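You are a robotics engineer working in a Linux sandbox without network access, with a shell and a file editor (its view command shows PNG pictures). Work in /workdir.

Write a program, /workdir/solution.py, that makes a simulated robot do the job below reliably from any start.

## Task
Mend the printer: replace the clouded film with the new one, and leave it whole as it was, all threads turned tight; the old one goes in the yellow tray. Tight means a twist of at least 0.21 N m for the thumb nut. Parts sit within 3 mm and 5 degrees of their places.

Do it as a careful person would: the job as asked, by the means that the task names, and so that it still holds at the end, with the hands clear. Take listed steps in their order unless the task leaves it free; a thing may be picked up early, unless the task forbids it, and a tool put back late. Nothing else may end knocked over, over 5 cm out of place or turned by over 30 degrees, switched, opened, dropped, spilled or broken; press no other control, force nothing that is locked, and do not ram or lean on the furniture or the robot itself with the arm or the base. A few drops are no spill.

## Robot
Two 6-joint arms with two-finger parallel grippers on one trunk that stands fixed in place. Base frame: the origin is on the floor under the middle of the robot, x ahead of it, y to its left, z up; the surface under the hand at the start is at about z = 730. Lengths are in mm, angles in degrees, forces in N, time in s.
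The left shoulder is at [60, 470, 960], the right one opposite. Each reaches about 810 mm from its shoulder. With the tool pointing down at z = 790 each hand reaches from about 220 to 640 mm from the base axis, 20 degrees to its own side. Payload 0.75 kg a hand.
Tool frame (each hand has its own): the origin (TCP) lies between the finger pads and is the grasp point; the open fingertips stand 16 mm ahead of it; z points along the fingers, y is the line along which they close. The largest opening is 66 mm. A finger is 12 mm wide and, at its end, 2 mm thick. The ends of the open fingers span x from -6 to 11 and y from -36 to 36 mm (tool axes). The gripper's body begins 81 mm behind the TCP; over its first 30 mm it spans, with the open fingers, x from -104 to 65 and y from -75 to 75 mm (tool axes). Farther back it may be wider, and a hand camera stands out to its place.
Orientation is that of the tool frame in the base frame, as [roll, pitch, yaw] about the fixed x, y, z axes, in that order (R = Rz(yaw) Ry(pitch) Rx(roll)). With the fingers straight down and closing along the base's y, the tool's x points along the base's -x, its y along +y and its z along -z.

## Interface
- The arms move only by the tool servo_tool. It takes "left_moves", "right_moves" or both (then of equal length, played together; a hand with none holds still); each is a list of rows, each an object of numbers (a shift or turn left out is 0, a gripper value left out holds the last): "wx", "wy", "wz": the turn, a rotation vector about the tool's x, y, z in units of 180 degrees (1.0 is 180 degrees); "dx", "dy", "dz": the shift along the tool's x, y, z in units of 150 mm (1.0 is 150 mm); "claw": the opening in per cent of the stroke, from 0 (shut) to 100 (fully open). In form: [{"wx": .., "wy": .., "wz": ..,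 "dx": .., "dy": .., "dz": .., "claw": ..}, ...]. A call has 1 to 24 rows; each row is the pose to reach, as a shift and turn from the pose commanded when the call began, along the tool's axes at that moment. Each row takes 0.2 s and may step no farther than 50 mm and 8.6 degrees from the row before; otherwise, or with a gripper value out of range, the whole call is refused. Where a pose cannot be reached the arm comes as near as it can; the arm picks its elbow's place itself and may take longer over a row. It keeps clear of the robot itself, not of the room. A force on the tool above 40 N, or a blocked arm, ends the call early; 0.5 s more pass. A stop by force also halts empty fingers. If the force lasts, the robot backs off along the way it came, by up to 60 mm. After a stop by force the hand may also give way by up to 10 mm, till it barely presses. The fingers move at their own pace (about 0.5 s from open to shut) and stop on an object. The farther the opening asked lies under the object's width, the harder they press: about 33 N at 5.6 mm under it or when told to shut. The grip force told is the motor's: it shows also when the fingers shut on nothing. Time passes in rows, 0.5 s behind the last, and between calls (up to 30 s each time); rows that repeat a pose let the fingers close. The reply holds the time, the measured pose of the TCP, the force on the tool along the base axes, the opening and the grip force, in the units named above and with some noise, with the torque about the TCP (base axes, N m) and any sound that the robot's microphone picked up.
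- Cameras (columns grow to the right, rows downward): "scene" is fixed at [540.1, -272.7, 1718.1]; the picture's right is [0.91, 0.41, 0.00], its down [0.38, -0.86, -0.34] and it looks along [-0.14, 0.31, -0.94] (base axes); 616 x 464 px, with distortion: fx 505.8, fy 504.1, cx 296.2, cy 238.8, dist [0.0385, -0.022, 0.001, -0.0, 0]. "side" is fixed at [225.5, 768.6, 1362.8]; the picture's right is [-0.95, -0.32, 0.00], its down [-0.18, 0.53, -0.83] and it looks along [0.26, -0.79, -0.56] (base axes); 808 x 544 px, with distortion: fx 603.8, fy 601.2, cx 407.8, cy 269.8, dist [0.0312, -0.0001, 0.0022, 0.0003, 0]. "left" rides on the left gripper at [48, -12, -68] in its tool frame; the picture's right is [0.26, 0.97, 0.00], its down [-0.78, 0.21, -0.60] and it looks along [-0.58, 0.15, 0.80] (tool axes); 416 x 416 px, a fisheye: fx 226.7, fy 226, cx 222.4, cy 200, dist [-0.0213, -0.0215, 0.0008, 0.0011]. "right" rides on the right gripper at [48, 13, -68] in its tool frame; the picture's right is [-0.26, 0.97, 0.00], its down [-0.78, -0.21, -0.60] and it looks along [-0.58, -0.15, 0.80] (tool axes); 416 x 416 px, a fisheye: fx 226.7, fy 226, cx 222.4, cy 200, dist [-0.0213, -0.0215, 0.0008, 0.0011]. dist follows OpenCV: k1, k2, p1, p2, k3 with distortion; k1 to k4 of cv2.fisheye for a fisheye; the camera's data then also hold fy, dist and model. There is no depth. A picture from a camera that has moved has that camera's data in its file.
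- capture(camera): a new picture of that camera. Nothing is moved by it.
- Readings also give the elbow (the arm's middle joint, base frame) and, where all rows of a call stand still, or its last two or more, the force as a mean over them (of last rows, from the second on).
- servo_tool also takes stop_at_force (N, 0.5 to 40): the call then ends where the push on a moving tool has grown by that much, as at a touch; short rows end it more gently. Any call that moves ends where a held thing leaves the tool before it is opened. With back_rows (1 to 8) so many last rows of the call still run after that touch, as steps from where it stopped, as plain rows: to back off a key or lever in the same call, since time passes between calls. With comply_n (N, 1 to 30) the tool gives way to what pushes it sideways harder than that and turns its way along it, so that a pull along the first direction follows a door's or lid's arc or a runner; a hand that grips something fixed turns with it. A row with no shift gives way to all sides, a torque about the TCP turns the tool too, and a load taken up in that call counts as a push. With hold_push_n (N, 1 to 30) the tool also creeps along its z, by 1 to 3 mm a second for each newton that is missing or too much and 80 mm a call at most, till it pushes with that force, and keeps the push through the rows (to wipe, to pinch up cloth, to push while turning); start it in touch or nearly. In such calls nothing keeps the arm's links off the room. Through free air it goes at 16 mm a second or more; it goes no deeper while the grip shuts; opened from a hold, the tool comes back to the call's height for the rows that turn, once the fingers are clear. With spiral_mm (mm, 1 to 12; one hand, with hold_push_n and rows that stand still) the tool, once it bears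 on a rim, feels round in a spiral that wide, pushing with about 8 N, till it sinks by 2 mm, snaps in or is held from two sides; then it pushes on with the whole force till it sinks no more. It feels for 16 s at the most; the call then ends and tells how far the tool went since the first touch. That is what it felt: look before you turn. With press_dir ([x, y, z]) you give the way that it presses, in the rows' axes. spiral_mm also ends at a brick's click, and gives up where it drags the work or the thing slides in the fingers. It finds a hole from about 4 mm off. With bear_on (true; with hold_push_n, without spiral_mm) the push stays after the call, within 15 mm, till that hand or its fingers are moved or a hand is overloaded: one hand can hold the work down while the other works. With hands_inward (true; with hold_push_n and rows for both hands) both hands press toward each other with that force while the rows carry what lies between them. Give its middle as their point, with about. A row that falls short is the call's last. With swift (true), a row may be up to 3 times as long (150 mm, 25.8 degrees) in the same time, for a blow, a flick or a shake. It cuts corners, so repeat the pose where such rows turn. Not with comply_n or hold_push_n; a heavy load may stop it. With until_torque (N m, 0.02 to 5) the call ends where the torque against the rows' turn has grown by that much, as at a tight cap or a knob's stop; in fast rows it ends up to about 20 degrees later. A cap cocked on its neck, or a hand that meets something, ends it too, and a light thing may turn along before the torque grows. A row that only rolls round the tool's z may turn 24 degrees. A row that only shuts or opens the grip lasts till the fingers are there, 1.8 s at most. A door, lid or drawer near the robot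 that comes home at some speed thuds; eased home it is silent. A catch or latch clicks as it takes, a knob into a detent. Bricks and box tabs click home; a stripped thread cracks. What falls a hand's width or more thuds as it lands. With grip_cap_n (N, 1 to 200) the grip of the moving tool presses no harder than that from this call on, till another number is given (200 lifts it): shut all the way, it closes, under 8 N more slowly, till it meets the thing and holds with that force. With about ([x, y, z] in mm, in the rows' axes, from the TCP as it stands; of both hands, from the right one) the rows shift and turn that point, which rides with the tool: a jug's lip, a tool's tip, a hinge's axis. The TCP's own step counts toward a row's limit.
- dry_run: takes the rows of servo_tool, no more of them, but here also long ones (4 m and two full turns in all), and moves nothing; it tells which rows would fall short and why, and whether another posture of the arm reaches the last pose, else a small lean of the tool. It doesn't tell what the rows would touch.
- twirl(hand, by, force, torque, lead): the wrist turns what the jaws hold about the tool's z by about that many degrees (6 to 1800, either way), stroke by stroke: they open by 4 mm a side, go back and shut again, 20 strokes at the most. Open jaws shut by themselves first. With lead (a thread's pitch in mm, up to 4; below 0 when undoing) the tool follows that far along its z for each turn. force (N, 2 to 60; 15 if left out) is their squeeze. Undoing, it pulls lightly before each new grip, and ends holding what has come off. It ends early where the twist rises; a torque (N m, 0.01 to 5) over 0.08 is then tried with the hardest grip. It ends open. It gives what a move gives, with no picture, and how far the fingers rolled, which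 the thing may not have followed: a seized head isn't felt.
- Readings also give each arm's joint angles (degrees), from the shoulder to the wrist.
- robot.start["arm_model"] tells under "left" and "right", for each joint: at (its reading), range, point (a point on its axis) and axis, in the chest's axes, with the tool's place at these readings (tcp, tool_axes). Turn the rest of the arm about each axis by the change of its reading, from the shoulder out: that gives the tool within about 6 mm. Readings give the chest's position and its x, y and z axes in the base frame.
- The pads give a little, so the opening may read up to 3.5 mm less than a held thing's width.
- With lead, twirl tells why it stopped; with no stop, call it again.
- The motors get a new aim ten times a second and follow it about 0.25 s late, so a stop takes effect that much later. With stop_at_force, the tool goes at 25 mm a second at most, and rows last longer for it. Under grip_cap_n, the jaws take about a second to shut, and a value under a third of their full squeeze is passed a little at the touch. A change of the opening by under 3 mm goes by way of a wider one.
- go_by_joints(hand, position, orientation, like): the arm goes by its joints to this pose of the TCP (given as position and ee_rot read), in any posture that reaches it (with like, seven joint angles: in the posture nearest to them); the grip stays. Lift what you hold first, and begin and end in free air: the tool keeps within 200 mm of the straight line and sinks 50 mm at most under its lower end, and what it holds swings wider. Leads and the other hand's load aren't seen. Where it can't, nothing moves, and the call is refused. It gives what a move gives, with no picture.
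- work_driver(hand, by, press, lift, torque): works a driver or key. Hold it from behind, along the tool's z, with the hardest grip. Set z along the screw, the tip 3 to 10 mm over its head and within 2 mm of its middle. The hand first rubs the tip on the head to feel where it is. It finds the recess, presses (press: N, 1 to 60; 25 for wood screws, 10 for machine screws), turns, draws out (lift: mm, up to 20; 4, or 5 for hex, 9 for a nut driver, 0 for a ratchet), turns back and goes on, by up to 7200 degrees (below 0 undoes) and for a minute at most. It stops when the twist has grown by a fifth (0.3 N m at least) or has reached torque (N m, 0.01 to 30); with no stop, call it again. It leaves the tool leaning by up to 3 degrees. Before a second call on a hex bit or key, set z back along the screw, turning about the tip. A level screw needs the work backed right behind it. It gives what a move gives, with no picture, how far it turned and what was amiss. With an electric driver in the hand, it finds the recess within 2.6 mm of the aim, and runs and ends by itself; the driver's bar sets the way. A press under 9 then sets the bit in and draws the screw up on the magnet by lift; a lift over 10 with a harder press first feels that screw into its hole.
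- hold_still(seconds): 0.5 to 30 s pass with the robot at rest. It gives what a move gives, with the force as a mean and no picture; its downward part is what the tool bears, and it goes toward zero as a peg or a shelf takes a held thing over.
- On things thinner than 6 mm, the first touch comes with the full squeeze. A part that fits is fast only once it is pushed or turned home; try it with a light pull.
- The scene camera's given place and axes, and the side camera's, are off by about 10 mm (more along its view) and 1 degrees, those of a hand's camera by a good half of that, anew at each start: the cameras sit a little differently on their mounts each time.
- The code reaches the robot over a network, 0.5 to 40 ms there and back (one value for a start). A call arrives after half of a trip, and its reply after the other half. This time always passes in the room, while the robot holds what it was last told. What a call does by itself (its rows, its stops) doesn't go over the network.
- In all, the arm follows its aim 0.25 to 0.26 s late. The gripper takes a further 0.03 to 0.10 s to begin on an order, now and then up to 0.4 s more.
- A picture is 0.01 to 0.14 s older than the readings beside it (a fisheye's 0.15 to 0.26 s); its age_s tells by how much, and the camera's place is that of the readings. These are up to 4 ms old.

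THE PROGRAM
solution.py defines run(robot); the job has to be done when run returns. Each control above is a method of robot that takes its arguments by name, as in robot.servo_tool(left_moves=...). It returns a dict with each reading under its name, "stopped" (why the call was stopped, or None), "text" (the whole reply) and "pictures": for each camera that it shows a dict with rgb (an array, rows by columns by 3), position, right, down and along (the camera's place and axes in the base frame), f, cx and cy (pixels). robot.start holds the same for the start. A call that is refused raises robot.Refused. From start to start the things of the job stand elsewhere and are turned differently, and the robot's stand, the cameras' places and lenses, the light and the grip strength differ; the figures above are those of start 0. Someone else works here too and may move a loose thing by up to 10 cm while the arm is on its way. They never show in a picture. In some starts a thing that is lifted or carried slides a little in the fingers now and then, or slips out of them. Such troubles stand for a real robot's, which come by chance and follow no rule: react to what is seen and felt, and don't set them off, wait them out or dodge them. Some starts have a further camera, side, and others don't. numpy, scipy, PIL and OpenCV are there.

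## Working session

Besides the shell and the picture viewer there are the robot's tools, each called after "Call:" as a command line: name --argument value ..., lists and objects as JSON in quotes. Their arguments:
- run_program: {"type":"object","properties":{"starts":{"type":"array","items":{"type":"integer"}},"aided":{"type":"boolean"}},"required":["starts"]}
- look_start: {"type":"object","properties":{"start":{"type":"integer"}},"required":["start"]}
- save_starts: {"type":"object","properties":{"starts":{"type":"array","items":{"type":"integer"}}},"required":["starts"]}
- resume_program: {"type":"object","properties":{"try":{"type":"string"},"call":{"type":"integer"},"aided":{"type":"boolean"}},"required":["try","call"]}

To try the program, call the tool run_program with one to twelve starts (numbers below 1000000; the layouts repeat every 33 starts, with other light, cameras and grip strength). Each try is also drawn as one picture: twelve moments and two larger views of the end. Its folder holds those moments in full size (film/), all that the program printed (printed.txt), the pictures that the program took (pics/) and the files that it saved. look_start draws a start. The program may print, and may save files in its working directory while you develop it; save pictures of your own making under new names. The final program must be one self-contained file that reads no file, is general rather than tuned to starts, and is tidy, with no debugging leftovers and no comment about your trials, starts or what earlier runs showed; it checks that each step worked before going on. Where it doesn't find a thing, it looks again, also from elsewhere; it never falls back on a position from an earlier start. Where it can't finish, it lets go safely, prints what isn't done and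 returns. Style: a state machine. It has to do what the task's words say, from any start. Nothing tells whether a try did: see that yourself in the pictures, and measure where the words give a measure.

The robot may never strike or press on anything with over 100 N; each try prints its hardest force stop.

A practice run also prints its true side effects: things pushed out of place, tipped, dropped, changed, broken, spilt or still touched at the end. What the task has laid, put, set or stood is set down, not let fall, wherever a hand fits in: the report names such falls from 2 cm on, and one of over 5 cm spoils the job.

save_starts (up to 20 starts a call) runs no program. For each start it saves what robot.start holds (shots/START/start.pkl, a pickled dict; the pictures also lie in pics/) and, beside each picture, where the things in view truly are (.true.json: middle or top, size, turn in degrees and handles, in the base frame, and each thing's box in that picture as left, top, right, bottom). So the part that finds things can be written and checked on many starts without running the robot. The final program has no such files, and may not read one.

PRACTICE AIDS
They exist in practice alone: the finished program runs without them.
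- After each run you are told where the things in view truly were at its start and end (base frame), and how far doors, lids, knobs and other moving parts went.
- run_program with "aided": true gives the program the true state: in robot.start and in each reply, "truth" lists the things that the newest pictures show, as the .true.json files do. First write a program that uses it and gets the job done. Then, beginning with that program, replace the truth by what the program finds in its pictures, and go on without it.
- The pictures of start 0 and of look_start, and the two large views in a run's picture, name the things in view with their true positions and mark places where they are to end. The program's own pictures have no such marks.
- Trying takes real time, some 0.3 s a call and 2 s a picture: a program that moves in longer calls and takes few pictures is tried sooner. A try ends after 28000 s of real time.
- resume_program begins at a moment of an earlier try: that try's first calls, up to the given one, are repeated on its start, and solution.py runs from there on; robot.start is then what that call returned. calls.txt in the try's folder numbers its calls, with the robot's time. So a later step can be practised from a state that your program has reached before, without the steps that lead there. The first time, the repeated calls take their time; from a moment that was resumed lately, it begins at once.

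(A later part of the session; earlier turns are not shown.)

```bash
cd /workdir && cat src/50_world.py src/60_plan.py
```

```text
# ---------------------------------------------------------------------------
# Where things are
# ---------------------------------------------------------------------------


def room_in(cells):
    """For each cell of the grid, the distance to the nearest one that is not among these."""
    return cv2.distanceTransform(np.uint8(cells), cv2.DIST_L2, 3) * CELL


def footprint(bodies):
    """The cells of the grid that bodies stand on."""
    covered = np.zeros(GRID.shape[:2], np.uint8)
    for shape, T in bodies:
        cells = (apply(T, np.concatenate(shape.hulls))[:, :2] - GRID[0, 0]) / CELL
        cv2.fillConvexPoly(covered, cv2.convexHull(np.int32(cells[:, ::-1].round())), 1)
    return covered > 0


class Printer:
    """A Kalman filter on the printer's place (x, y, z, yaw) and on each joint's offset and play."""
    OFFSET = np.array([1.3, 0.8, 0.8, 3.5, 1.5, 4.5])
    PLAY = np.array([0.12, 0.08, 0.08, 0.2, 0.2, 0.15])

    def __init__(self, arms):
        self.arms, self.lost = arms, True
        self.x = np.r_[0, 0, TABLE + DECK, np.zeros(25)]
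        self.P = np.diag(np.square(np.r_[0, 0, 4, 0, np.tile(np.r_[self.OFFSET, self.PLAY], 2)]))

    @property
    def pose(self):
        return shift(*self.x[:3]) @ turn_z(self.x[3])

    def error(self, arm, x):
        return x[4:].reshape(2, 2, 6)[self.arms.index(arm)].sum(0)

    def may_have_slid(self, distance):
        self.P[[0, 1, 3], [0, 1, 3]] += np.square([distance, distance, 0.3 * distance])

    def put_roughly(self, T):
        self.x[[0, 1, 3]], self.lost = (*T[:2, 3], yaw_of(T)), False
        self.P[[0, 1, 3], [0, 1, 3]] += np.square([30, 30, 6])

    def may_have_played(self, arm):
        play = 10 + 12 * self.arms.index(arm) + np.arange(6)
        keep = np.ones(len(self.x))
        keep[play] = 0.5
        self.x *= keep
        self.P *= np.outer(keep, keep)
        self.P[play, play] += 0.75 * self.PLAY ** 2
        arm.error = self.error(arm, self.x)

    def observe(self, arm, view, group, others, start=None):
        """Match the printer to a hand camera's picture, and learn from it if it matches."""
        def seen(x):
            return inv(arm.chain.forward(arm.q + self.error(arm, x)) @ arm.mount) @ shift(*x[:3]) @ turn_z(x[3])

        expected = inv(seen(self.x))
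        H = slopes(lambda d: untwist(expected @ seen(self.x + d)), len(self.x))
        belief = np.linalg.inv(4 * H @ self.P @ H.T + np.diag([1, 1, 1, 0.1, 0.1, 0.1]))
        fit = Fit(view, group, self.pose, belief, others, 6 if start is None else 14, start)
        miss = untwist(inv(self.pose) @ fit.pose)
        trace('  look', arm.name, 'q %.2f' % fit.quality, fit.count, miss)  #DBG
        if fit.count > 30 and fit.quality > (0.45 if fit.count > 120 else 0.55):
            noise = np.linalg.inv(fit.information / 8 + 1e-4 * np.eye(6)) + np.diag([0.02] * 3 + [0.002] * 3)
            if miss @ np.linalg.solve(H @ self.P @ H.T + noise, miss) > 16:
                trace('  printer slid?')  #DBG
                self.may_have_slid(3)
            gain = self.P @ H.T @ np.linalg.inv(H @ self.P @ H.T + noise)
            self.x += gain @ miss
            self.P -= gain @ H @ self.P
            self.P = (self.P + self.P.T) / 2
            for each in self.arms:
                each.error = self.error(each, self.x)
            view.pose, self.lost = arm.pose @ arm.mount, False
            return True
        return False


class Thing:
    """A loose part. Its pose is kept relative to its parent: the printer, an arm, or None for the room.

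    A nut is fast when it is tight, and undone by so many degrees from there.
    """

    def __init__(self, name, shape, period, seat=None, grips=()):
        self.name, self.shape, self.period, self.seat, self.grips = name, shape, period, seat, grips
        self.colour = shape.materials[0]
        self.parent = self.local = None
        self.lost, self.shows_from_above, self.fallen = True, False, False
        self.fast, self.undone = True, 0.0

    @property
    def mounted(self):
        return isinstance(self.parent, Printer)

    @property
    def seated(self):
        return self.mounted and self.undone < 40

    @property
    def pose(self):
        return self.local if self.parent is None else self.parent.pose @ self.local

    @property
    def holes(self):
        return [(0, 0, 0)] if self.shape is NUT else [(0, -STUD_Y, 0), (0, STUD_Y, 0)]

    def tumbles(self):
        """How it may lie after a fall, relative to a level pose."""
        if self.shape is NUT:
            return [shift(), NUT.tipped(180, 0), *NUT_ON_ITS_SIDE]
        tips = [(0, 0), *product((10, 22), range(0, 360, 45)), *product((40, 60), range(0, 360, 90))]
        return [shift(z=z) @ self.shape.tipped(*tip) for tip in tips for z in (0, 14)]

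    def least_turned(self, T, before):
        """Of the poses in which the thing looks as it does at T, the one nearest to another."""
        return T @ turn_z(self.period * round(yaw_of(inv(T) @ before) / self.period))

    def put(self, T, parent=None):
        self.parent, self.local = parent, twist(untwist(T if parent is None else inv(parent.pose) @ T))
        self.lost = False


class World:
    """What the cameras have shown of the printer, its parts, the tray and the free mat."""

    def __init__(self, link):
        self.link, self.printer = link, None
        self.nuts = [Thing(f"{name} thumb nut", NUT, 30, shift(0, y, FRAME_TOP), NUT_GRIPS)
                     for name, y in (("left", STUD_Y), ("right", -STUD_Y))]
        self.frame = Thing("frame", FRAME, 180, shift(z=FILM_TOP), FRAME_GRIPS)
        self.old_film = Thing("clouded film", OLD_FILM, 360, shift(), FILM_GRIPS)
        self.new_film = Thing("new film", NEW_FILM, 360, shift(), FILM_GRIPS)
        self.tray = Thing("tray", TRAY, 180)
        self.things = [*self.nuts, self.frame, self.old_film, self.new_film, self.tray]
        self.mat, self.bare = np.zeros((2, *GRID.shape[:2]), bool)

    @property
    def table(self):
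        return self.printer.pose[2, 3] - DECK

    def bodies(self, *without):
        known = [(t.shape, t.pose) for t in self.things if t.local is not None and t not in without]
        return known + [(PRINTER, self.printer.pose)] * (self.printer not in without)

    def held_by(self, arm):
        return next((t for t in self.things if t.parent is arm), None)

    def in_tray(self, thing):
        if thing.lost or self.tray.lost or thing.parent:
            return False
        return (np.abs(apply(inv(self.tray.pose) @ thing.pose, thing.shape.points)) < (80, 120, 32)).all()

    def strays(self):
        """The loose parts that lie on or under something else, the uppermost first."""
        loose = [t for t in self.things if t.grips and t.parent is None and t.local is not None
                 and not (t is self.old_film and self.in_tray(t))]
        piled = [t for t in loose if (footprint([(t.shape, t.pose)]) & footprint(self.bodies(t))).sum() > 30]
        return sorted(piled, key=lambda t: -apply(t.pose, t.shape.points)[:, 2].mean())

    def on_studs(self, thing):
        """Whether a stud reaches into one of a part's holes."""
        x, y, z = apply(inv(self.printer.pose) @ thing.pose, thing.holes).T
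        return ((np.hypot(x, abs(y) - STUD_Y) < (4 if thing.shape is NUT else 8)) & (z < STUD_TOP - 2)).any()

    def find_printer(self, view):
        """Look for the printer with the parts that sit on it; at the start it is whole."""
        parts = [*self.nuts, self.frame, self.old_film]
        group, others = [(PRINTER, shift())] + [(t.shape, t.seat) for t in parts], []
        if self.printer:
            group, others = self.printer_group()
        fits = [Fit(view, group, T @ turn_z(yaw), spread((20, 20, 10, 2, 2, 10)), others, 14 if view.fisheye else 4)
                for T in propose(view, group[1:], TABLE + DECK, 180, count=2) for yaw in (0, 180)]
        trace('  find printer', view.camera, [(round(f.quality, 2), f.count, f.pose[:3, 3], round(yaw_of(f.pose))) for f in fits])  #DBG
        fits = [fit for fit in fits if fit.quality > 0.5]
        if self.printer:
            fits = [fit for fit in fits if norm(untwist(inv(self.printer.pose) @ fit.pose)) < 140]
        elif fits:
            self.printer = Printer(self.link.arms)
            for part in parts:
                part.parent, part.local, part.lost = self.printer, part.seat, False
        if fits:
            self.printer.put_roughly(max(fits, key=lambda fit: fit.count).pose)
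        return bool(fits)

    def printer_group(self):
        """The printer with the parts that sit on it, and all the other bodies."""
        parts = [t for t in self.things if t.parent is self.printer and t.local is t.seat]
        group = [(t.shape, t.seat) for t in parts] or [(SCREEN, shift())]
        return [(PRINTER, shift())] + group, self.bodies(self.printer, *parts)

    def look(self, arm, at_printer=False, first=False):
        """A picture from a hand. Where the printer shows in it, it corrects the hand's and the printer's pose."""
        self.printer.may_have_played(arm)
        self.printer.may_have_slid(0.2)
        view = self.link.capture(arm.name)
        group, others = self.printer_group()
        P = self.printer.pose
        start = aim_roughly(view, [(shape, P @ T) for shape, T in group]) @ P if first else None
        found = self.printer.observe(arm, view, group, others, start)
        snap(self, view)  #DBG
        if at_printer and not found:
            self.printer.may_have_slid(30)
            starts = [P] + [T @ turn_z(180 * (abs(wrap(yaw_of(T) - yaw_of(P))) > 90))
                            for T in propose(view, group, P[2, 3], 360)]
            if not any(self.printer.observe(arm, view, group, others, T) for T in starts):
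                self.printer.lost = True
                raise Trouble("the printer is not where it was")
        return view

    def measure(self, view, thing, sigmas, starts=(np.eye(4),), frame=np.eye(4)):
        """Match a thing close to where it is thought to be; sigmas and starts are given in a frame fixed to it."""
        guess, belief, best = thing.pose, spread(sigmas, frame), None
        for start in starts:
            fit = Fit(view, [(thing.shape, shift())], guess, belief, self.bodies(thing), 14,
                      guess @ frame @ start @ inv(frame))
            best = fit if best is None or fit.count * fit.quality > best.count * best.quality else best
            if best.quality > 0.85:
                break
        trace('  measure', thing.name, 'q %.2f' % best.quality, best.count, untwist(inv(guess) @ best.pose), versus(self, thing, best.pose))  #DBG
        if best.quality < 0.5 or best.count < 20 or not self.looks_like(view, thing, best.pose):
            return False
        thing.put(best.pose, thing.parent)
        return True

    def measure_held(self, view, thing):
        """Match a held thing, which may have slid or swung between the pads."""
        starts = [shift(z=z) @ turn_y(angle) for angle in (0, 8, -8, 18, -18, 30, -30) for z in (0, 7)]
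        return self.measure(view, thing, (4, 1, 4, 1.5, 6, 1.5), starts, inv(thing.local) @ shift(*PAD))

    def locate(self, view, thing):
        """Match a thing that the hands don't hold where it was; if that is not convincing, in the whole picture."""
        guesses = [thing.pose @ turn_z(yaw) for yaw in (0, 15 if thing.shape is NUT else 4, -4)]
        return self.search(view, thing, guesses, thing.fallen)

    def looks_like(self, view, thing, T):
        others = self.bodies(thing)
        if thing.colour == BLUE and (agreement(view, [(OLD_FILM, T)], others, CREAM) > 0.4) != (thing is self.old_film):
            return False
        return agreement(view, [(thing.shape, T)], others, thing.colour) > (0.2 if thing.colour == BLACK else 0.45)

    def candidates(self, view, thing):
        """Poses at which a picture may show a thing: on the table, or on the printer."""
        others, P = self.bodies(thing), self.printer.pose
        alike = view.covered([apply(T, hull) for shape, T in others for hull in shape.hulls_of(thing.colour)])
        deck = footprint([(PRINTER, P)])
        for floor, area in ((self.table, ~deck & ~footprint([(shape, P) for shape in BACKDROP])), (P[2, 3], deck)):
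            yield from propose(view, [(thing.shape, shift())], floor, thing.period, alike, area)
        if thing.seat is not None and view.fisheye:
            yield P @ thing.seat

    def search(self, view, thing, guesses=(), tumbled=False):
        """Put a thing where it best matches the picture; it is lost if it matches nowhere."""
        others, best, best_score = self.bodies(thing), None, 0
        slack = 5 if tumbled else 1 if view.fisheye else 0.1
        starts = chain(guesses, self.candidates(view, thing))
        if tumbled:
            starts = [T @ tumble for tumble, T in product(thing.tumbles(), starts)]
        for T in starts:
            if any(shape is thing.shape and norm((place - T)[:3, 3]) < 20 for shape, place in others):
                continue
            belief = spread((10, 10, slack * (0.5 if tumbled and thing.shape is NUT else 2), slack, slack, 10), inv(T) @ shift(*T[:3, 3]))
            fit = Fit(view, [(thing.shape, shift())], T, belief, others, 14 if view.fisheye else 4)
            moved = 100
            if thing.local is not None:
                fit.pose = thing.least_turned(fit.pose, thing.pose)
                moved = norm(untwist(inv(thing.pose) @ fit.pose))
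            least_quality = 0.5 if view.fisheye and (moved > 5 or fit.count < 90) else 0.4
            score = fit.count * fit.quality * (fit.quality > least_quality) / (1 + moved / 200)
            if score > best_score and self.looks_like(view, thing, fit.pose):
                best, best_score = fit, score
                if fit.quality > 0.88 and view.fisheye and (fit.count > 100 or not tumbled):
                    break
        trace('  search', view.camera, thing.name, *(('q %.2f' % best.quality, best.count, best.pose[:3, 3], round(yaw_of(best.pose)), 'tilt %.0f' % tilt_of(best.pose), versus(self, thing, best.pose)) if best else ['NOT FOUND']))  #DBG
        thing.lost = best is None
        if best:
            self.place(thing, self.tab_side(view, thing, best.pose) if thing.colour == BLUE else best.pose)
        return not thing.lost

    def tab_side(self, view, film, T):
        """A film's pose, turned round if its tab shows on the other side."""
        here, opposite = (agreement(view, [(TAB, T @ turn_z(yaw))], self.bodies(film), BLUE) for yaw in (0, 180))
        trace('  tab %.2f %.2f' % (here, opposite)) if opposite > 0.2 or here < 0.5 else None  #DBG
        return T @ turn_z(180) if opposite > here + 0.4 else T

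    def place(self, thing, T):
        """Note where a thing was seen: in its place on the printer, or loose."""
        thing.put(T)
        if thing.seat is not None:
            off = thing.least_turned(inv(self.printer.pose @ thing.seat) @ T, shift())
            if norm(off[:2, 3]) < 4 and tilt_of(off) < 3:
                if thing.shape is NUT and -3 < off[2, 3] < 9:
                    thing.put(T, self.printer)
                elif abs(off[2, 3]) < 3 and abs(yaw_of(off)) < 3:
                    thing.parent, thing.local = self.printer, thing.seat

    def survey(self):
        """See from above whether the loose things that no arm hides still lie where they did."""
        view = self.overview()
        for thing in self.things:
            if thing.local is None:
                self.search(view, thing)
            elif thing.parent is None and not thing.lost:
                pixels = view.project(apply(inv(view.pose) @ thing.pose, thing.shape.points))
                if (view.at(view.free, pixels) > 0).mean() > 0.6:
                    before, showed = thing.pose, thing.shows_from_above
                    thing.shows_from_above = self.search(view, thing, [before])
                    then, now = (view.project(apply(inv(view.pose) @ T, thing.shape.middle)) for T in (before, thing.pose))
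                    if norm(now - then) < 0.013 * view.focal[0]:
                        thing.local, thing.lost = before, showed and not thing.shows_from_above

    def overview(self):
        """A picture from the scene camera, whose pose is set by the printer; it also renews the free table."""
        view = self.link.capture("scene")
        if self.link.scene_camera is None:
            P = self.printer.pose
            group, others = self.printer_group()
            belief = spread((8, 8, 15, 1, 1, 1), inv(P) @ view.pose)
            for T in propose(view, group[1:], P[2, 3], 180, count=1):
                fit = Fit(view, group, P, belief, others, 4, shift(*(T - P)[:3, 3]) @ P)
                trace('  camera', fit.quality, fit.count, untwist(inv(P) @ fit.pose))  #DBG
                if fit.quality > 0.5 and norm((fit.pose - P)[:3, 3]) < 80:
                    view.pose = self.link.scene_camera = P @ inv(fit.pose) @ view.pose
        snap(self, view)  #DBG
        labels, light, seen = (view.from_above(a, self.table) for a in (view.labels, view.image[..., 1], view.free > 0))
        self.mat[seen] = labels[seen] == GREEN
        uneven = cv2.morphologyEx(light, cv2.MORPH_GRADIENT, np.ones((3, 3))) > 0.12 * light
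        off_mat = room_in(room_in(self.mat) < 15) - 15
        self.bare[seen] = (self.mat | (labels == OTHER) & (off_mat < 120) & (~uneven | (off_mat < 8)))[seen]
        return view

# ---------------------------------------------------------------------------
# Choosing grips, places and ways
# ---------------------------------------------------------------------------

HOVER = 50.0
# target is the thing's pose relative to its new parent.
Plan = namedtuple("Plan", "arm grip parent target")
# The arm, lean and range of tool yaws (printer's frame) for turning a nut.
Strokes = namedtuple("Strokes", "arm lean low high")


class Planner:
    """Plans by least cost; a grip or a spot that has not led to the goal before costs more."""

    def __init__(self, world):
        self.world, self.arms = world, world.link.arms
        self.tried = []

    def obstacles(self, *without):
        return self.world.bodies(*without) + [(PLATFORM, shift())] + [(shape, self.world.printer.pose) for shape in BACKDROP]

    def clearance(self, points, obstacles):
        return min(points[:, 2].min() - self.world.table, *[shape.distance(T, points) for shape, T in obstacles])

    def room(self, T, opening, obstacles):
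        """The clearance of the hand behind its fingertips."""
        points = hand_points(round(opening))
        return self.clearance(apply(T, points[points[:, 2] < -20]), obstacles)

    def awkwardness(self, arm, T, opening, obstacles, hover=HOVER):
        """A cost for working at a tool pose; infinite where it is out of reach or blocked."""
        q = arm.joints_for(T)
        if joint_margin(q) < 1 or q[2] < 35 or joint_margin(arm.joints_for(shift(z=hover) @ T)) < -2:
            return np.inf
        if self.clearance(apply(T, hand_points(round(opening))), obstacles) < 1:
            return np.inf
        room = self.room(T, opening, obstacles)
        return np.square(np.maximum([(50 - q[2]) / 10, (15 - joint_margin(q)) / 5, (15 - room) / 5], 0)).sum()

    def lookout(self, arm, point, distance, height, bearing=0, yaw=0):
        """A tool pose from which the hand's camera sees a point, drawn back as far as the arm's reach asks."""
        x, y, _ = point - arm.chain.shoulder
        toward = shift(*point) @ turn_z(np.degrees(np.arctan2(y, x)) - arm.side * bearing)
        for back in range(0, 300, 20):
            T = toward @ shift(-distance - back, 0, height) @ turn_z(arm.side * yaw) @ turn_y(-10 - back / 8) @ DOWN
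            if self.awkwardness(arm, T, FULL_OPEN, self.obstacles(), 0) < 3:
                return T
        raise Trouble(f"the {arm.name} hand finds no place to look from")

    def strokes(self, nut):
        """The widest stroke that the nearer arm can make, leaning no more than it must."""
        seat, obstacles = self.world.printer.pose @ nut.seat, self.obstacles(nut)
        arm = self.world.link.arm_near(seat[:3, 3])
        x, y, _ = apply(inv(seat), arm.chain.shoulder)
        best, best_span = None, 0
        for lean in (0, 10, 20, 30):
            low = None
            for yaw in np.degrees(np.arctan2(-y, -x)) + np.arange(-180, 181, 6):
                T = seat @ nut_grip(yaw, lean).tool
                if arm.joints_for(T)[2] < STIFF_ELBOW + 3 or np.isinf(self.awkwardness(arm, T, 42, obstacles, 25)):
                    low = None
                elif low is None:
                    low = yaw
                elif yaw - low - 1.5 * lean > best_span and yaw - low >= 60:
                    best, best_span = Strokes(arm, lean, low, yaw), yaw - low - 1.5 * lean
            if best_span > 200:
                break
        if best is None:
            raise Trouble(f"no arm can turn the {nut.name}")
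        trace('  strokes', best.arm.name, best[1:])  #DBG
        return best

    def reserved(self, thing):
        """The room on the table that a thing must leave for the steps that follow."""
        film, frame, reserved = self.world.new_film, self.world.frame, []
        if thing is not film:
            reserved.append((ROOM_AT_TAB, film.pose))
        if thing.shape is NUT and frame.mounted:
            plan = self.direct(frame, None, self.holds(frame, frame.pose), frame.pose)
            reserved += [(FRAME, plan.target)] if plan else []
        return reserved

    def spots(self, thing):
        """Poses (with costs) at which a thing could be set down on the free mat."""
        bare = cv2.morphologyEx(np.uint8(self.world.bare), cv2.MORPH_CLOSE, np.ones((3, 3))) > 0
        if thing.parent is None:
            bare |= room_in(~footprint([(thing.shape, thing.pose)])) < 15
        room = room_in(bare & ~footprint(self.obstacles(thing) + self.reserved(thing)))
        off_mat = room_in(~self.world.mat)
        centres = GRID[::3, ::5][room[::3, ::5] > 20]
        home, spots = (self.world.printer.pose @ thing.seat)[:2, 3], []
        area = np.unique(np.concatenate([thing.shape.points * (f, f, 0) for f in (1, 0.6, 0.2)]), axis=0)
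        for yaw in range(0, 360, 30):
            turn = turn_z(yaw_of(self.world.printer.pose) + yaw)
            cells = (centres[:, None] + apply(turn, area)[:, :2] - GRID[0, 0]) / CELL
            cells = tuple(np.clip(cells.round().astype(int), 0, np.array(room.shape) - 1).T)
            for centre, gap, overhang in zip(centres, room[cells].min(0), off_mat[cells].max(0)):
                if gap > 8:
                    cost = norm(centre - home) / 60 + max(35 - gap, 0) / 8 + min(overhang, 30) / 5
                    cost += sum(2 for plan in self.tried if norm(plan.target[:2, 3] - centre) < 30)
                    spots.append((cost, shift(*centre, self.world.table) @ turn))
        return sorted(spots, key=lambda spot: spot[0])

    def holds(self, thing, T):
        """The ways (cost, arm, grip) to take a thing that lies at T."""
        obstacles = self.obstacles(thing) + [(thing.shape, T)]
        holds = [(grip.cost + sum(2 for plan in self.tried if plan.grip is grip)
                  + self.awkwardness(arm, T @ grip.tool, grip.width + 14, obstacles), arm, grip)
                 for arm in self.arms for grip in thing.grips]
        return sorted((hold for hold in holds if hold[0] < np.inf), key=lambda hold: hold[0])

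    def direct(self, thing, parent, holds, start, accept=None, rest=np.eye(4)):
        """The best plan that brings a thing from a start to a parent (None for the table) with one of these holds."""
        holds = [hold for hold in holds if sets_down(rest @ hold[2].tool)][:12 if accept else None]
        if not holds:
            return None
        if parent is None:
            targets = [(cost, spot @ rest) for cost, spot in self.spots(thing)]
        elif parent is self.world.tray:
            targets = [(0, turn_z(yaw) @ shift(15, 0, 4)) for yaw in (0, 180)]
        elif thing.shape is NUT:
            strokes = self.strokes(thing)
            for _, arm, grip in holds:
                target = nut_grip(strokes.high - 3, strokes.lean).tool @ inv(grip.tool)
                if arm is strokes.arm and tilt_of(target) < 5:
                    return Plan(arm, grip, parent, thing.seat @ turn_z(yaw_of(target)))
            return None
        else:
            targets = [(0, thing.seat @ rest)]
        obstacles, best, best_cost = self.obstacles(thing), None, np.inf
        for target_cost, target in targets:
            T = target if parent is None else parent.pose @ target
            for hold_cost, arm, grip in holds:
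                if target_cost + hold_cost >= best_cost:
                    break
                cost = target_cost + hold_cost + abs(arm.joints_for(T @ grip.tool) - arm.joints_for(start @ grip.tool))[5] / 90
                if cost < best_cost:
                    cost += self.awkwardness(arm, T @ grip.tool, grip.width + 12, obstacles)
                if cost < best_cost:
                    if accept and not accept(T):
                        break
                    best, best_cost = Plan(arm, grip, parent, target), cost
        return best

    def plan(self, thing, parent):
        """A plan that brings a thing to a parent, or else to where it can be taken with a better grip."""
        def leads_to(goal):
            return lambda T: self.direct(thing, goal, self.holds(thing, T), T)

        if thing.parent in self.arms:
            holds = [(0, thing.parent, Grip(inv(thing.local), thing.parent.width, 0))]
        else:
            holds = self.holds(thing, thing.pose)
        ways = [(parent, None, shift()), (None, leads_to(parent), shift()), (parent, None, turn_z(thing.period))]
        if thing.shape is NUT:
            ways += product([None], (leads_to(None), None), NUT_ON_ITS_SIDE)
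        elif thing is self.world.old_film and not self.world.new_film.mounted:
            ways.append((self.world.printer, None, shift()))
        for goal, accept, rest in ways:
            plan = self.direct(thing, goal, holds, thing.pose, accept, rest)
            if plan:
                self.tried += [plan] * (goal is not parent)
                trace('  plan', thing.name, plan.arm.name, 'yaw', round(yaw_of(plan.grip.tool @ DOWN)), 'lean', round(np.degrees(np.arcsin(-plan.grip.tool[2, 0]))), type(plan.parent).__name__, plan.target[:3, 3], round(yaw_of(plan.target)), 'tilts', round(tilt_of(thing.pose)), round(tilt_of(plan.target)), 'tool', round(tilt_of(thing.pose @ plan.grip.tool @ DOWN)))  #DBG
                return plan
        raise Trouble(f"there is no way to move the {thing.name}")

    def route(self, arm, goal, opening):
        """Joint angles, row by row, on the lowest clear way: straight, or along a lane nearer to the robot."""
        load = self.world.held_by(arm)
        points, obstacles = hand_points(round(opening)), self.obstacles(load)
        if load:
            points = np.r_[points, apply(load.local, load.shape.points)]
        ends = [arm.pose, goal]
        gaps = [self.clearance(apply(T, points), obstacles) for T in ends]

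        def clear(q):
            T = arm.pose_at(q)
            need = min(20, *[min(gap - 2, 4) + 0.5 * norm((T - end)[:2, 3]) for gap, end in zip(gaps, ends)])
            return self.clearance(apply(T, points), obstacles) >= need

        lanes = [np.inf, min(T[0, 3] for T in ends), *(self.world.printer.pose[0, 3] - (90, 130))]
        for level, lane in product(self.world.table + np.arange(60, 400, 20), lanes):
            up, down = ([shift(z=share * max(level - T[2, 3], 0)) @ T for share in (0.2, 0.5, 1)] for T in ends)
            detour = [shift(x=lane - T[0, 3]) @ T for T in (up[-1], down[-1]) if T[0, 3] > lane]
            corners = [arm.drawn_in(T) for T in up + detour + down[::-1]]
            corners = [arm.q, *np.clip(corners, JOINT_LOW - 2, JOINT_HIGH + 2), arm.joints_for(goal)]
            path = arm.through(corners, *((30, 8) if load else (55, 16)))
            if all(map(clear, [*path, *(path[1:] + path[:-1]) / 2])):
                trace('  route', arm.name, round(level), len(detour), len(path), np.round(gaps))  #DBG
                return path
        raise Trouble(f"the {arm.name} arm finds no clear way")
```

```bash
cd /workdir && cat src/70_job.py
```

```text
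# ---------------------------------------------------------------------------
# The job
# ---------------------------------------------------------------------------

THREAD, PITCH, PILOT = 6 * 360, 1.0, 3.0
# The torque reading that counts as tight, grip by grip; it keeps a margin over 0.21 N m for the wrist's friction.
TIGHT_READINGS = (0.46, 0.46, 0.46, 0.43, 0.4, 0.37, 0.34)
LEAN_FRICTION = 0.003
NUT_OPENING = 41
MOST_STROKES, MOST_TROUBLES, MOST_STATES = 30, 8, 200


class Job:
    """A state machine: each state is a method that returns the next state, and any trouble leads to recover."""

    def __init__(self, robot):
        self.link = Link(robot)
        self.world = World(self.link)
        self.planner = Planner(self.world)
        self.resting, self.calibrated = set(), set()
        self.arm = self.thing = self.goal = self.plan = None
        self.troubles = Counter()

    def run(self, state=None):
        state = state or self.decide
        for _ in range(MOST_STATES):
            checkpoint(self, state)  #DBG
            if state.__name__ in globals().get('STOP_AT', ()) and (self.troubles or globals().get('ANYWAY')): return  #DBG
            try:
                state = state()
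            except Trouble as trouble:
                trace('TROUBLE', trouble)  #DBG
                print(f"{state.__name__}: {trouble}")
                self.troubles[self.thing] += 1
                if sum(self.troubles.values()) > globals().get('STOP_AFTER', 99): return checkpoint(self, self.recover)  #DBG
                state = self.recover if self.troubles[self.thing] <= MOST_TROUBLES else self.give_up
            if state is None:
                return
        self.give_up()

    # Moves that several states share

    @staticmethod
    def rest_pose(arm, yaw=0):
        return shift(400, arm.side * 500, 1080) @ turn_z(arm.side * yaw) @ turn_y(-55) @ DOWN

    def rest(self, *arms):
        for arm in arms:
            if arm not in self.resting:
                arm.drive(self.planner.route(arm, self.rest_pose(arm), arm.width))
                arm.fix_command()
                self.resting.add(arm)

    def travel(self, arm, T, opening=None):
        self.rest(*[other for other in self.link.arms if other is not arm])
        self.resting.discard(arm)
        self.arm = arm
        arm.drive(self.planner.route(arm, T, opening or arm.width), rest=2, width=opening)

    def close_on(self, arm, width):
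        arm.set_opening(0)
        trace('  grip', arm.width, arm.get('grip_force'))  #DBG
        if not arm.grips(width):
            raise Trouble(f"the fingers shut to {arm.width} mm, not on the {self.thing.name}")

    def let_go(self, arm):
        arm.relax()
        arm.set_opening(min(arm.width + 12, FULL_OPEN))

    def look_at_load(self, arm, at_printer=False):
        if not self.world.measure_held(self.world.look(arm, at_printer), self.thing):
            raise Trouble(f"the {self.thing.name} does not show in the hand")

    # Choosing what comes next

    def open_steps(self):
        """What is left to do, in order: (thing, where it goes), with None for the table."""
        world = self.world
        stack = [world.new_film, world.frame, *world.nuts[::-1]]
        steps = [(part, world.printer) for part in stack if not part.seated]
        steps += [(part, world.printer) for part in stack if part.seated and not part.fast]
        if not world.in_tray(world.old_film):
            steps.insert(0, (world.old_film, world.tray))
        elif world.old_film.fallen:
            steps.append((world.old_film, world.tray))
        lowest = min([part.seat[2, 3] for part in stack if not part.mounted] + [FRAME_TOP])
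        in_the_way = world.strays()[:1] + [part for part in stack[::-1] if part.mounted and part.seat[2, 3] > lowest]
        return [(part, world.tray if part is world.old_film else None) for part in in_the_way] + steps

    def decide(self):
        world = self.world
        if any(arm.mount is None for arm in self.link.arms):
            return self.calibrate_cameras
        if world.printer is None or world.printer.lost:
            return self.find_printer
        if len(self.calibrated) < 2:
            return self.calibrate_arm
        world.survey()
        steps = self.open_steps()
        if not steps:
            return self.inspect
        (self.thing, self.goal), self.plan = steps[0], None
        for thing in world.strays()[:1] or world.things:
            if thing.lost:
                self.thing = thing
                return self.find
        if self.thing.shape is not NUT or not self.thing.mounted:
            return self.pick
        if self.goal is None:
            return self.unscrew
        return self.tighten if self.thing.seated else self.screw_on

    # Getting to know the scene

    def calibrate_cameras(self):
        """Find each hand camera's place on its hand from the outline of the fingers."""
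        for arm in self.link.arms:
            best = 0.0
            for yaw in (0, -25, 25):
                arm.drive(arm.through([arm.q, arm.joints_for(self.rest_pose(arm, yaw))], 55, 16))
                arm.fix_command()
                shots = []
                for width in (FULL_OPEN, 48):
                    arm.set_opening(width, rest=1)
                    shots.append((self.link.capture(arm.name, False), arm.width))
                mount, quality = fit_mount(shots, inv(arm.pose) @ shots[-1][0].pose)
                trace('  mount', arm.name, quality, mount[:3, 3])  #DBG
                if quality >= best:
                    arm.mount, best = mount, quality
                if best > 0.85:
                    break
            self.resting.add(arm)
        return self.decide

    def find_printer(self):
        """Look from above, and failing that from each hand in turn."""
        self.rest(*self.link.arms)
        self.calibrated.clear()
        if self.world.find_printer(self.link.capture("scene")):
            return self.decide
        for arm in self.link.arms:
            home = arm.q
            high = shift(300, arm.side * 130, 1060) @ turn_z(arm.side * -30) @ DOWN
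            arm.drive(arm.through([home, arm.joints_for(high)], 55, 16), rest=2, width=FULL_OPEN)
            view = self.link.capture(arm.name)
            arm.drive(arm.through([arm.q, home], 55, 16))
            if self.world.find_printer(view):
                return self.decide
        raise Trouble("the printer is not in sight")

    def calibrate_arm(self):
        """Learn the offsets of one arm's joints from three views of the printer."""
        arm = next(arm for arm in self.link.arms[::-1] if arm not in self.calibrated)
        for index, place in enumerate(((150, 190, 0, 30), (110, 110, -20, 10), (110, 120, 30, -30))):
            self.travel(arm, self.planner.lookout(arm, self.world.printer.pose[:3, 3], *place), FULL_OPEN)
            self.world.look(arm, True, index == 0)
        self.rest(arm)
        self.calibrated.add(arm)
        return self.decide

    def find(self):
        """Look for a lost thing from above, then from the hands: where it was seen last, and all over the mat."""
        world, thing = self.world, self.thing
        self.rest(*self.link.arms)
        guesses = [thing.pose] if world.search(world.overview(), thing) else []
        thing.lost = True
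        points = [] if thing.local is None else [thing.pose[:3, 3]] * 2
        points += list(apply(world.printer.pose, [(0, 0, 0), (-140, 0, -DECK), (-30, -240, -DECK), (-30, 240, -DECK)]))
        for index, point in enumerate(points):
            arm = self.link.arm_near(point)
            self.travel(arm, self.planner.lookout(arm, point, 30, 170, 0, 60 * (index % 2)), FULL_OPEN)
            if world.search(world.look(arm), thing, guesses, tumbled=True):
                return self.decide
        raise Trouble(f"the {thing.name} is not in sight")

    # Moving one part

    def pick(self):
        """Come down on the part, looking twice whether it is still there, and lift it."""
        world, thing = self.world, self.thing
        self.plan = arm, grip, _, _ = self.planner.plan(thing, self.goal)
        mounted, planned = thing.mounted, thing.pose
        self.travel(arm, backed_off(planned @ grip.tool, HOVER), grip.width + 14)
        for height in (18, 0):
            view = world.look(arm, mounted)
            if not (mounted or world.locate(view, thing)):
                raise Trouble(f"the {thing.name} is not where it was")
            change = untwist(inv(planned) @ thing.pose)
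            if norm(change[:3]) > 15 or norm(change[3:]) > (16 if thing.shape is NUT else 8):
                raise Trouble(f"the {thing.name} has moved")
            arm.move(backed_off(thing.pose @ grip.tool, height), pace=10, rest=1)
        arm.settle(thing.pose @ grip.tool, side=0.8)
        self.close_on(arm, grip.width)
        may_catch = mounted or thing in world.strays()
        thing.put(thing.pose, arm)
        if not may_catch:
            arm.rise(35, free=False, rest=1)
        elif not arm.slide(STUD_TOP + 12, step=6, most_lag=11):
            raise Trouble(f"the {thing.name} does not come free")
        self.look_at_load(arm)
        if world.on_studs(thing):
            raise Trouble(f"the {thing.name} still hangs on a stud")
        return self.mount if self.plan.parent is world.printer else self.set_down

    def set_down(self):
        """Lower the part onto the table or into the tray until it bears, let go, and see where it lies."""
        world, thing = self.world, self.thing
        arm, _, parent, target = self.plan

        def tool(height):
            return shift(z=height) @ (target if parent is None else parent.pose @ target) @ inv(thing.local)

        self.travel(arm, tool(45 if parent else 35))
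        view = world.look(arm)
        seen = world.measure_held(view, thing)
        if parent:
            planned = parent.pose
            if not world.locate(view, parent) or norm(untwist(inv(planned) @ parent.pose)) > 25:
                raise Trouble("the tray has moved")
            arm.settle(tool(40), side=2, height=6)
        if seen:
            arm.move(tool(14), pace=10, free=False)
        if arm.slide(tool(-20)[2, 3] - arm.pose[2, 3], step=5):
            raise Trouble(f"nothing bears the {thing.name}")
        if seen and arm.pose[2, 3] > tool(9)[2, 3]:
            raise Trouble(f"something lies under the {thing.name}")
        self.let_go(arm)
        thing.put(thing.pose)
        thing.fallen = tilt_of(target) > 45
        arm.rise(HOVER, rest=1)
        if not world.locate(world.look(arm), thing):
            raise Trouble(f"the {thing.name} is not where it was set down")
        if parent and not world.in_tray(thing):
            raise Trouble(f"the {thing.name} is not all in the tray")
        return self.decide

    def over_studs(self, height):
        """The tool's pose that holds the part level, with its holes at a height over the studs' tips."""
        return self.world.printer.pose @ levelled(self.plan.target, STUD_TOP + height) @ inv(self.thing.local)

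    def hole_offsets(self):
        """Look where each of the held part's holes is, from the tip of its stud."""
        self.look_at_load(self.arm)
        tips = apply(levelled(self.plan.target, STUD_TOP), self.thing.holes)
        offsets = apply(inv(self.world.printer.pose) @ self.thing.pose, self.thing.holes) - tips
        trace('  offsets', offsets.ravel(), 'lean', lean_of(self.thing.pose)[:2])  #DBG
        return offsets

    def mount(self):
        """Bring the part's holes close over the studs by sight."""
        arm, thing = self.plan.arm, self.thing
        self.travel(arm, self.over_studs(24))
        self.look_at_load(arm, True)
        for height in (7, 4, 4):
            arm.settle(self.over_studs(height), side=0.5, height=2, point=thing.local[:3, 3])
            offsets = self.hole_offsets()
            if norm(offsets[:, :2]).max() < 0.8 and offsets[:, 2].max() < 7:
                break
        return self.lower_on_studs

    def lower_on_studs(self):
        """Lower the part by feel. Where it catches, stir it; where that fails, back off and aim again."""
        world, arm, thing = self.world, self.arm, self.thing
        is_nut = thing.shape is NUT
        bottom = -PILOT if is_nut else thing.seat[2, 3] - STUD_TOP
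        for attempt in range(7):
            arm.slide(self.over_studs(bottom - 3)[2, 3] - arm.pose[2, 3], step=5)
            depth = self.hole_offsets()[:, 2].max()
            if depth < bottom + (1.5 if is_nut else 3):
                break
            trace('  caught', attempt)  #DBG
            if attempt % 2:
                arm.move(self.over_studs(depth + 5), free=False)
                arm.settle(self.over_studs(depth + 3), height=2, point=thing.local[:3, 3])
            elif is_nut and (attempt > 2 or tilt_of(arm.pose @ DOWN) > 15):
                arm.feel_for_hole()
            else:
                arm.stir(self.over_studs(depth), *((5, 0) if is_nut else (4, 1)))
        else:
            raise Trouble(f"the {thing.name} does not go down on the studs")
        if is_nut:
            thing.put(thing.pose, world.printer)
            thing.undone, thing.fast = THREAD, False
            return self.screw_on
        self.let_go(arm)
        thing.put(world.printer.pose @ thing.seat)
        arm.rise(HOVER, rest=1)
        if not (world.locate(world.look(arm), thing) and thing.mounted):
            raise Trouble(f"the {thing.name} is not down in its place")
        return self.decide

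    # Turning a nut

    def nut_tool(self, strokes, yaw, firm=False):
        """The tool's pose around the nut on its stud."""
        return self.world.printer.pose @ shift(*self.thing.local[:3, 3]) @ nut_grip(yaw, strokes.lean, firm).tool

    def tool_yaw(self, strokes):
        yaw = yaw_of(inv(self.world.printer.pose) @ strokes.arm.pose @ DOWN)
        middle = (strokes.low + strokes.high) / 2
        return middle + wrap(yaw - middle)

    def look_at_nut(self, arm):
        """See how the nut is turned, and check the count of its turns against its height."""
        nut = self.thing
        nut.local = shift(*nut.seat[:2, 3], nut.local[2, 3]) @ turn_z(yaw_of(nut.local))
        if not self.world.measure(self.world.look(arm, True), nut, (2, 2, 2, 0.5, 0.5, 20), (shift(), turn_z(15))):
            nut.lost = True
            raise Trouble(f"the {nut.name} does not show on its stud")
        gap = nut.local[2, 3] - FRAME_TOP
        nut.undone = np.clip(nut.undone, 360 * (gap - 2) / PITCH, 360 * (gap + 2) / PITCH)

    def swing(self, strokes, angle, pace, rise=0.0, press=0.0, firm=False):
        """Rows of joint angles that turn the hand about the stud."""
        arm, yaw = strokes.arm, self.tool_yaw(strokes)
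        shares = eased(abs(angle) / pace) if strokes.lean else np.linspace(0, 1, int(abs(angle) / pace) + 2)[1:]
        path = [arm.joints_for(shift(z=rise * f - press) @ self.nut_tool(strokes, yaw + angle * f, firm)) for f in shares]
        return arm.q + np.array(path) - arm.joints_for(self.nut_tool(strokes, yaw, firm))

    def grip_flats(self, strokes, near, firm=False):
        """Bring the open fingers to a pair of the nut's flats close to a yaw, and shut on them."""
        def flats(yaw):
            return yaw + (yaw_of(self.thing.local) - yaw) % 30 - 15

        arm = strokes.arm
        yaw = flats(np.clip(near, strokes.low + 15, strokes.high - 15))
        if norm((arm.pose - self.nut_tool(strokes, self.tool_yaw(strokes)))[:3, 3]) < 8:
            path = self.swing(strokes, yaw - self.tool_yaw(strokes), 14 if strokes.lean else 23)
            arm.drive(path, rest=2, width=NUT_OPENING)
        else:
            self.travel(arm, shift(z=25) @ self.nut_tool(strokes, yaw), NUT_OPENING)
            self.look_at_nut(arm)
            arm.move(self.nut_tool(strokes, yaw), pace=10, rest=1)
        self.look_at_nut(arm)
        arm.settle(self.nut_tool(strokes, np.clip(flats(yaw), strokes.low, strokes.high), firm), side=1.0, roll=5)
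        self.close_on(arm, NUT_WIDTH)

    def turn_nut(self, strokes, angle, press=0.0, firm=False, rest=0):
        nut, rise = self.thing, PITCH * angle / 360
        nut.local, nut.undone, nut.fast = nut.local @ shift(z=rise) @ turn_z(angle), nut.undone + angle, False
        path = self.swing(strokes, angle, 10 if strokes.lean or firm else 23, rise, press, firm)
        strokes.arm.drive(path, rest, free=False)
        trace('   turned %.0f to %.0f' % (angle, nut.undone), 'z %.1f' % nut.local[2, 3], strokes.arm.get('contact_force'), strokes.arm.get('torque'), strokes.arm.width, (inv(self.nut_tool(strokes, self.tool_yaw(strokes), firm)) @ strokes.arm.pose)[:3, 3], round(self.tool_yaw(strokes), 1))  #DBG

    def leave_nut(self, arm):
        self.let_go(arm)
        arm.rise(25, rest=1)
        self.look_at_nut(arm)

    def unscrew(self):
        """Turn the nut up stroke by stroke, and lift it off once it is past the thread's end."""
        nut, strokes = self.thing, self.planner.strokes(self.thing)
        arm = strokes.arm
        for _ in range(MOST_STROKES):
            self.grip_flats(strokes, strokes.low)
            self.turn_nut(strokes, np.clip(THREAD + 120 - nut.undone, 30, strokes.high - self.tool_yaw(strokes)))
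            if nut.undone > THREAD + 60:
                break
        else:
            raise Trouble(f"the {nut.name} does not come up its thread")
        nut.put(nut.pose, arm)
        if not arm.slide(12, step=4, most_lag=8):
            nut.undone = THREAD - 200
            raise Trouble(f"the {nut.name} does not come off")
        arm.rise(10, rest=1)
        self.look_at_load(arm)
        self.plan = self.planner.plan(nut, None)
        return self.set_down

    def screw_on(self):
        """Run the nut down its thread to its seat. Tightening waits until both nuts are there."""
        nut, strokes = self.thing, self.planner.strokes(self.thing)
        nut.undone = min(nut.undone, THREAD)
        for stroke in range(MOST_STROKES):
            if all(each.seated for each in self.world.nuts):
                return self.tighten
            if nut.seated:
                self.leave_nut(strokes.arm)
                return self.decide
            if stroke or not strokes.arm.grips(NUT_WIDTH):
                self.grip_flats(strokes, strokes.high)
            angle = min(self.tool_yaw(strokes) - strokes.low, nut.undone - 10)
            if nut.undone > THREAD - 300:
                self.start_thread(strokes, -angle)
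            else:
                self.turn_nut(strokes, -angle)
        raise Trouble(f"the {nut.name} does not go down its thread")

    def start_thread(self, strokes, angle):
        """Press the nut down while turning it, and see that it is still on its stud before the fingers open.

        A hand that leans because the nut has slid in it stops short of the tower.
        """
        nut, arm = self.thing, strokes.arm
        in_hand, obstacles = inv(arm.pose) @ nut.pose, self.planner.obstacles(nut)
        rooms = [self.planner.room(arm.pose_at(q), arm.width, obstacles) for q in self.swing(strokes, angle, 6)]
        trace('  least room %.1f' % min(rooms), 'tilt %.1f' % tilt_of(inv(self.nut_tool(strokes, self.tool_yaw(strokes))) @ arm.pose))  #DBG
        if min(rooms) < 4:
            angle *= 0.85 * np.argmax(np.less(rooms, 4)) / len(rooms)
        self.turn_nut(strokes, angle, press=4.0, rest=2)
        nut.put(arm.pose @ in_hand, arm)
        self.look_at_load(arm)
        trace('  started', (inv(self.world.printer.pose @ nut.seat) @ nut.pose)[:3, 3])  #DBG
        if not self.world.on_studs(nut):
            raise Trouble(f"the {nut.name} has come off its stud")
        nut.put(nut.pose, self.world.printer)

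    def tighten(self):
        """Turn on in small steps until the torque is high; grip anew when the fingers begin to slip."""
        nut, strokes = self.thing, self.planner.strokes(self.thing)
        arm = strokes.arm
        for tight in TIGHT_READINGS:
            self.grip_flats(strokes, (strokes.low + strokes.high) / 2 + 55, firm=True)
            torques, width, end = [0.0], arm.width, max(self.tool_yaw(strokes) - 80, strokes.low + 6)
            while self.tool_yaw(strokes) > end and abs(arm.width - width) < 0.6:
                self.turn_nut(strokes, -6, firm=True)
                torques.append(arm.get("torque")[2] - LEAN_FRICTION * strokes.lean)
                if np.mean(torques[-2:]) > tight:
                    trace('  tight at', nut.undone, tight, np.array(torques))  #DBG
                    nut.undone, nut.fast = 0.0, True
                    self.leave_nut(arm)
                    return self.decide
            trace('  not tight at', nut.undone, tight, np.array(torques))  #DBG
        raise Trouble(f"the {nut.name} does not get tight")

    # Ending, and going on after trouble

    def inspect(self):
        """Look the printer over and take the hands away."""
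        world = self.world
        arm = self.link.arm_near(world.printer.pose[:3, 3])
        parts = [world.frame, *world.nuts]
        for yaw in (45, -20):
            self.travel(arm, self.planner.lookout(arm, world.printer.pose[:3, 3], 40, 140, 0, yaw), FULL_OPEN)
            view = world.look(arm, True)
            parts = [part for part in parts if not (world.locate(view, part) and part.mounted)]
            if not parts:
                break
        else:
            raise Trouble(f"the {parts[0].name} does not show in its place")
        self.rest(*self.link.arms)
        world.survey()
        if self.open_steps():
            raise Trouble("a part has left its place")
        print("The new film is in, both thumb nuts are tight, and the clouded film lies in the tray.")

    def recover(self):
        """Stop pressing. Carry on with a part that is still held clear of the studs; else let go and back off."""
        arm, world = self.arm, self.world
        if arm is None or arm in self.resting:
            return self.decide
        self.planner.tried += [self.plan] if self.plan else []
        arm.relax()
        load = world.held_by(arm)
        if load and arm.width > 3 and arm.get("grip_force") > 8:
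            world.measure_held(world.look(arm), load)
            if not world.on_studs(load) and arm.slide(20, step=7, most_lag=11):
                arm.fix_command()
                seen = world.measure_held(world.look(arm), load)
                world.survey()
                onward = seen and self.troubles[load] % 3 and not world.tray.lost
                self.plan = self.planner.plan(load, self.goal if onward else None)
                return self.mount if self.plan.parent is world.printer else self.set_down
            arm.slide(-STUD_TOP, step=5)
        self.let_go(arm)
        if load:
            load.put(load.pose)
            load.lost = load.fallen = True
        arm.rise(30, free=False)
        arm.fix_command()
        return self.decide

    def give_up(self):
        """Lower what is held until it bears, let go, take the hands away and tell what is not done."""
        arm, world = self.arm, self.world
        steps = self.open_steps() if world.printer else []
        if arm and arm not in self.resting:
            with suppress(Trouble):
                if world.held_by(arm) and arm.width > 3:
                    arm.slide(world.table - arm.pose[2, 3], step=8)
            with suppress(Trouble):
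                self.let_go(arm)
                arm.rise(30, free=False)
                self.rest(arm)
        print("The printer is not mended.")
        for thing in dict.fromkeys(thing for thing, _ in steps):
            what = "laid in the tray" if thing is world.old_film else "screwed on tight" if thing.shape is NUT else "fitted"
            print(f"Not done: the {thing.name} is not {what}.")


def run(robot):
    if dev_run(robot): return  #DBG
    Job(robot).run()
```

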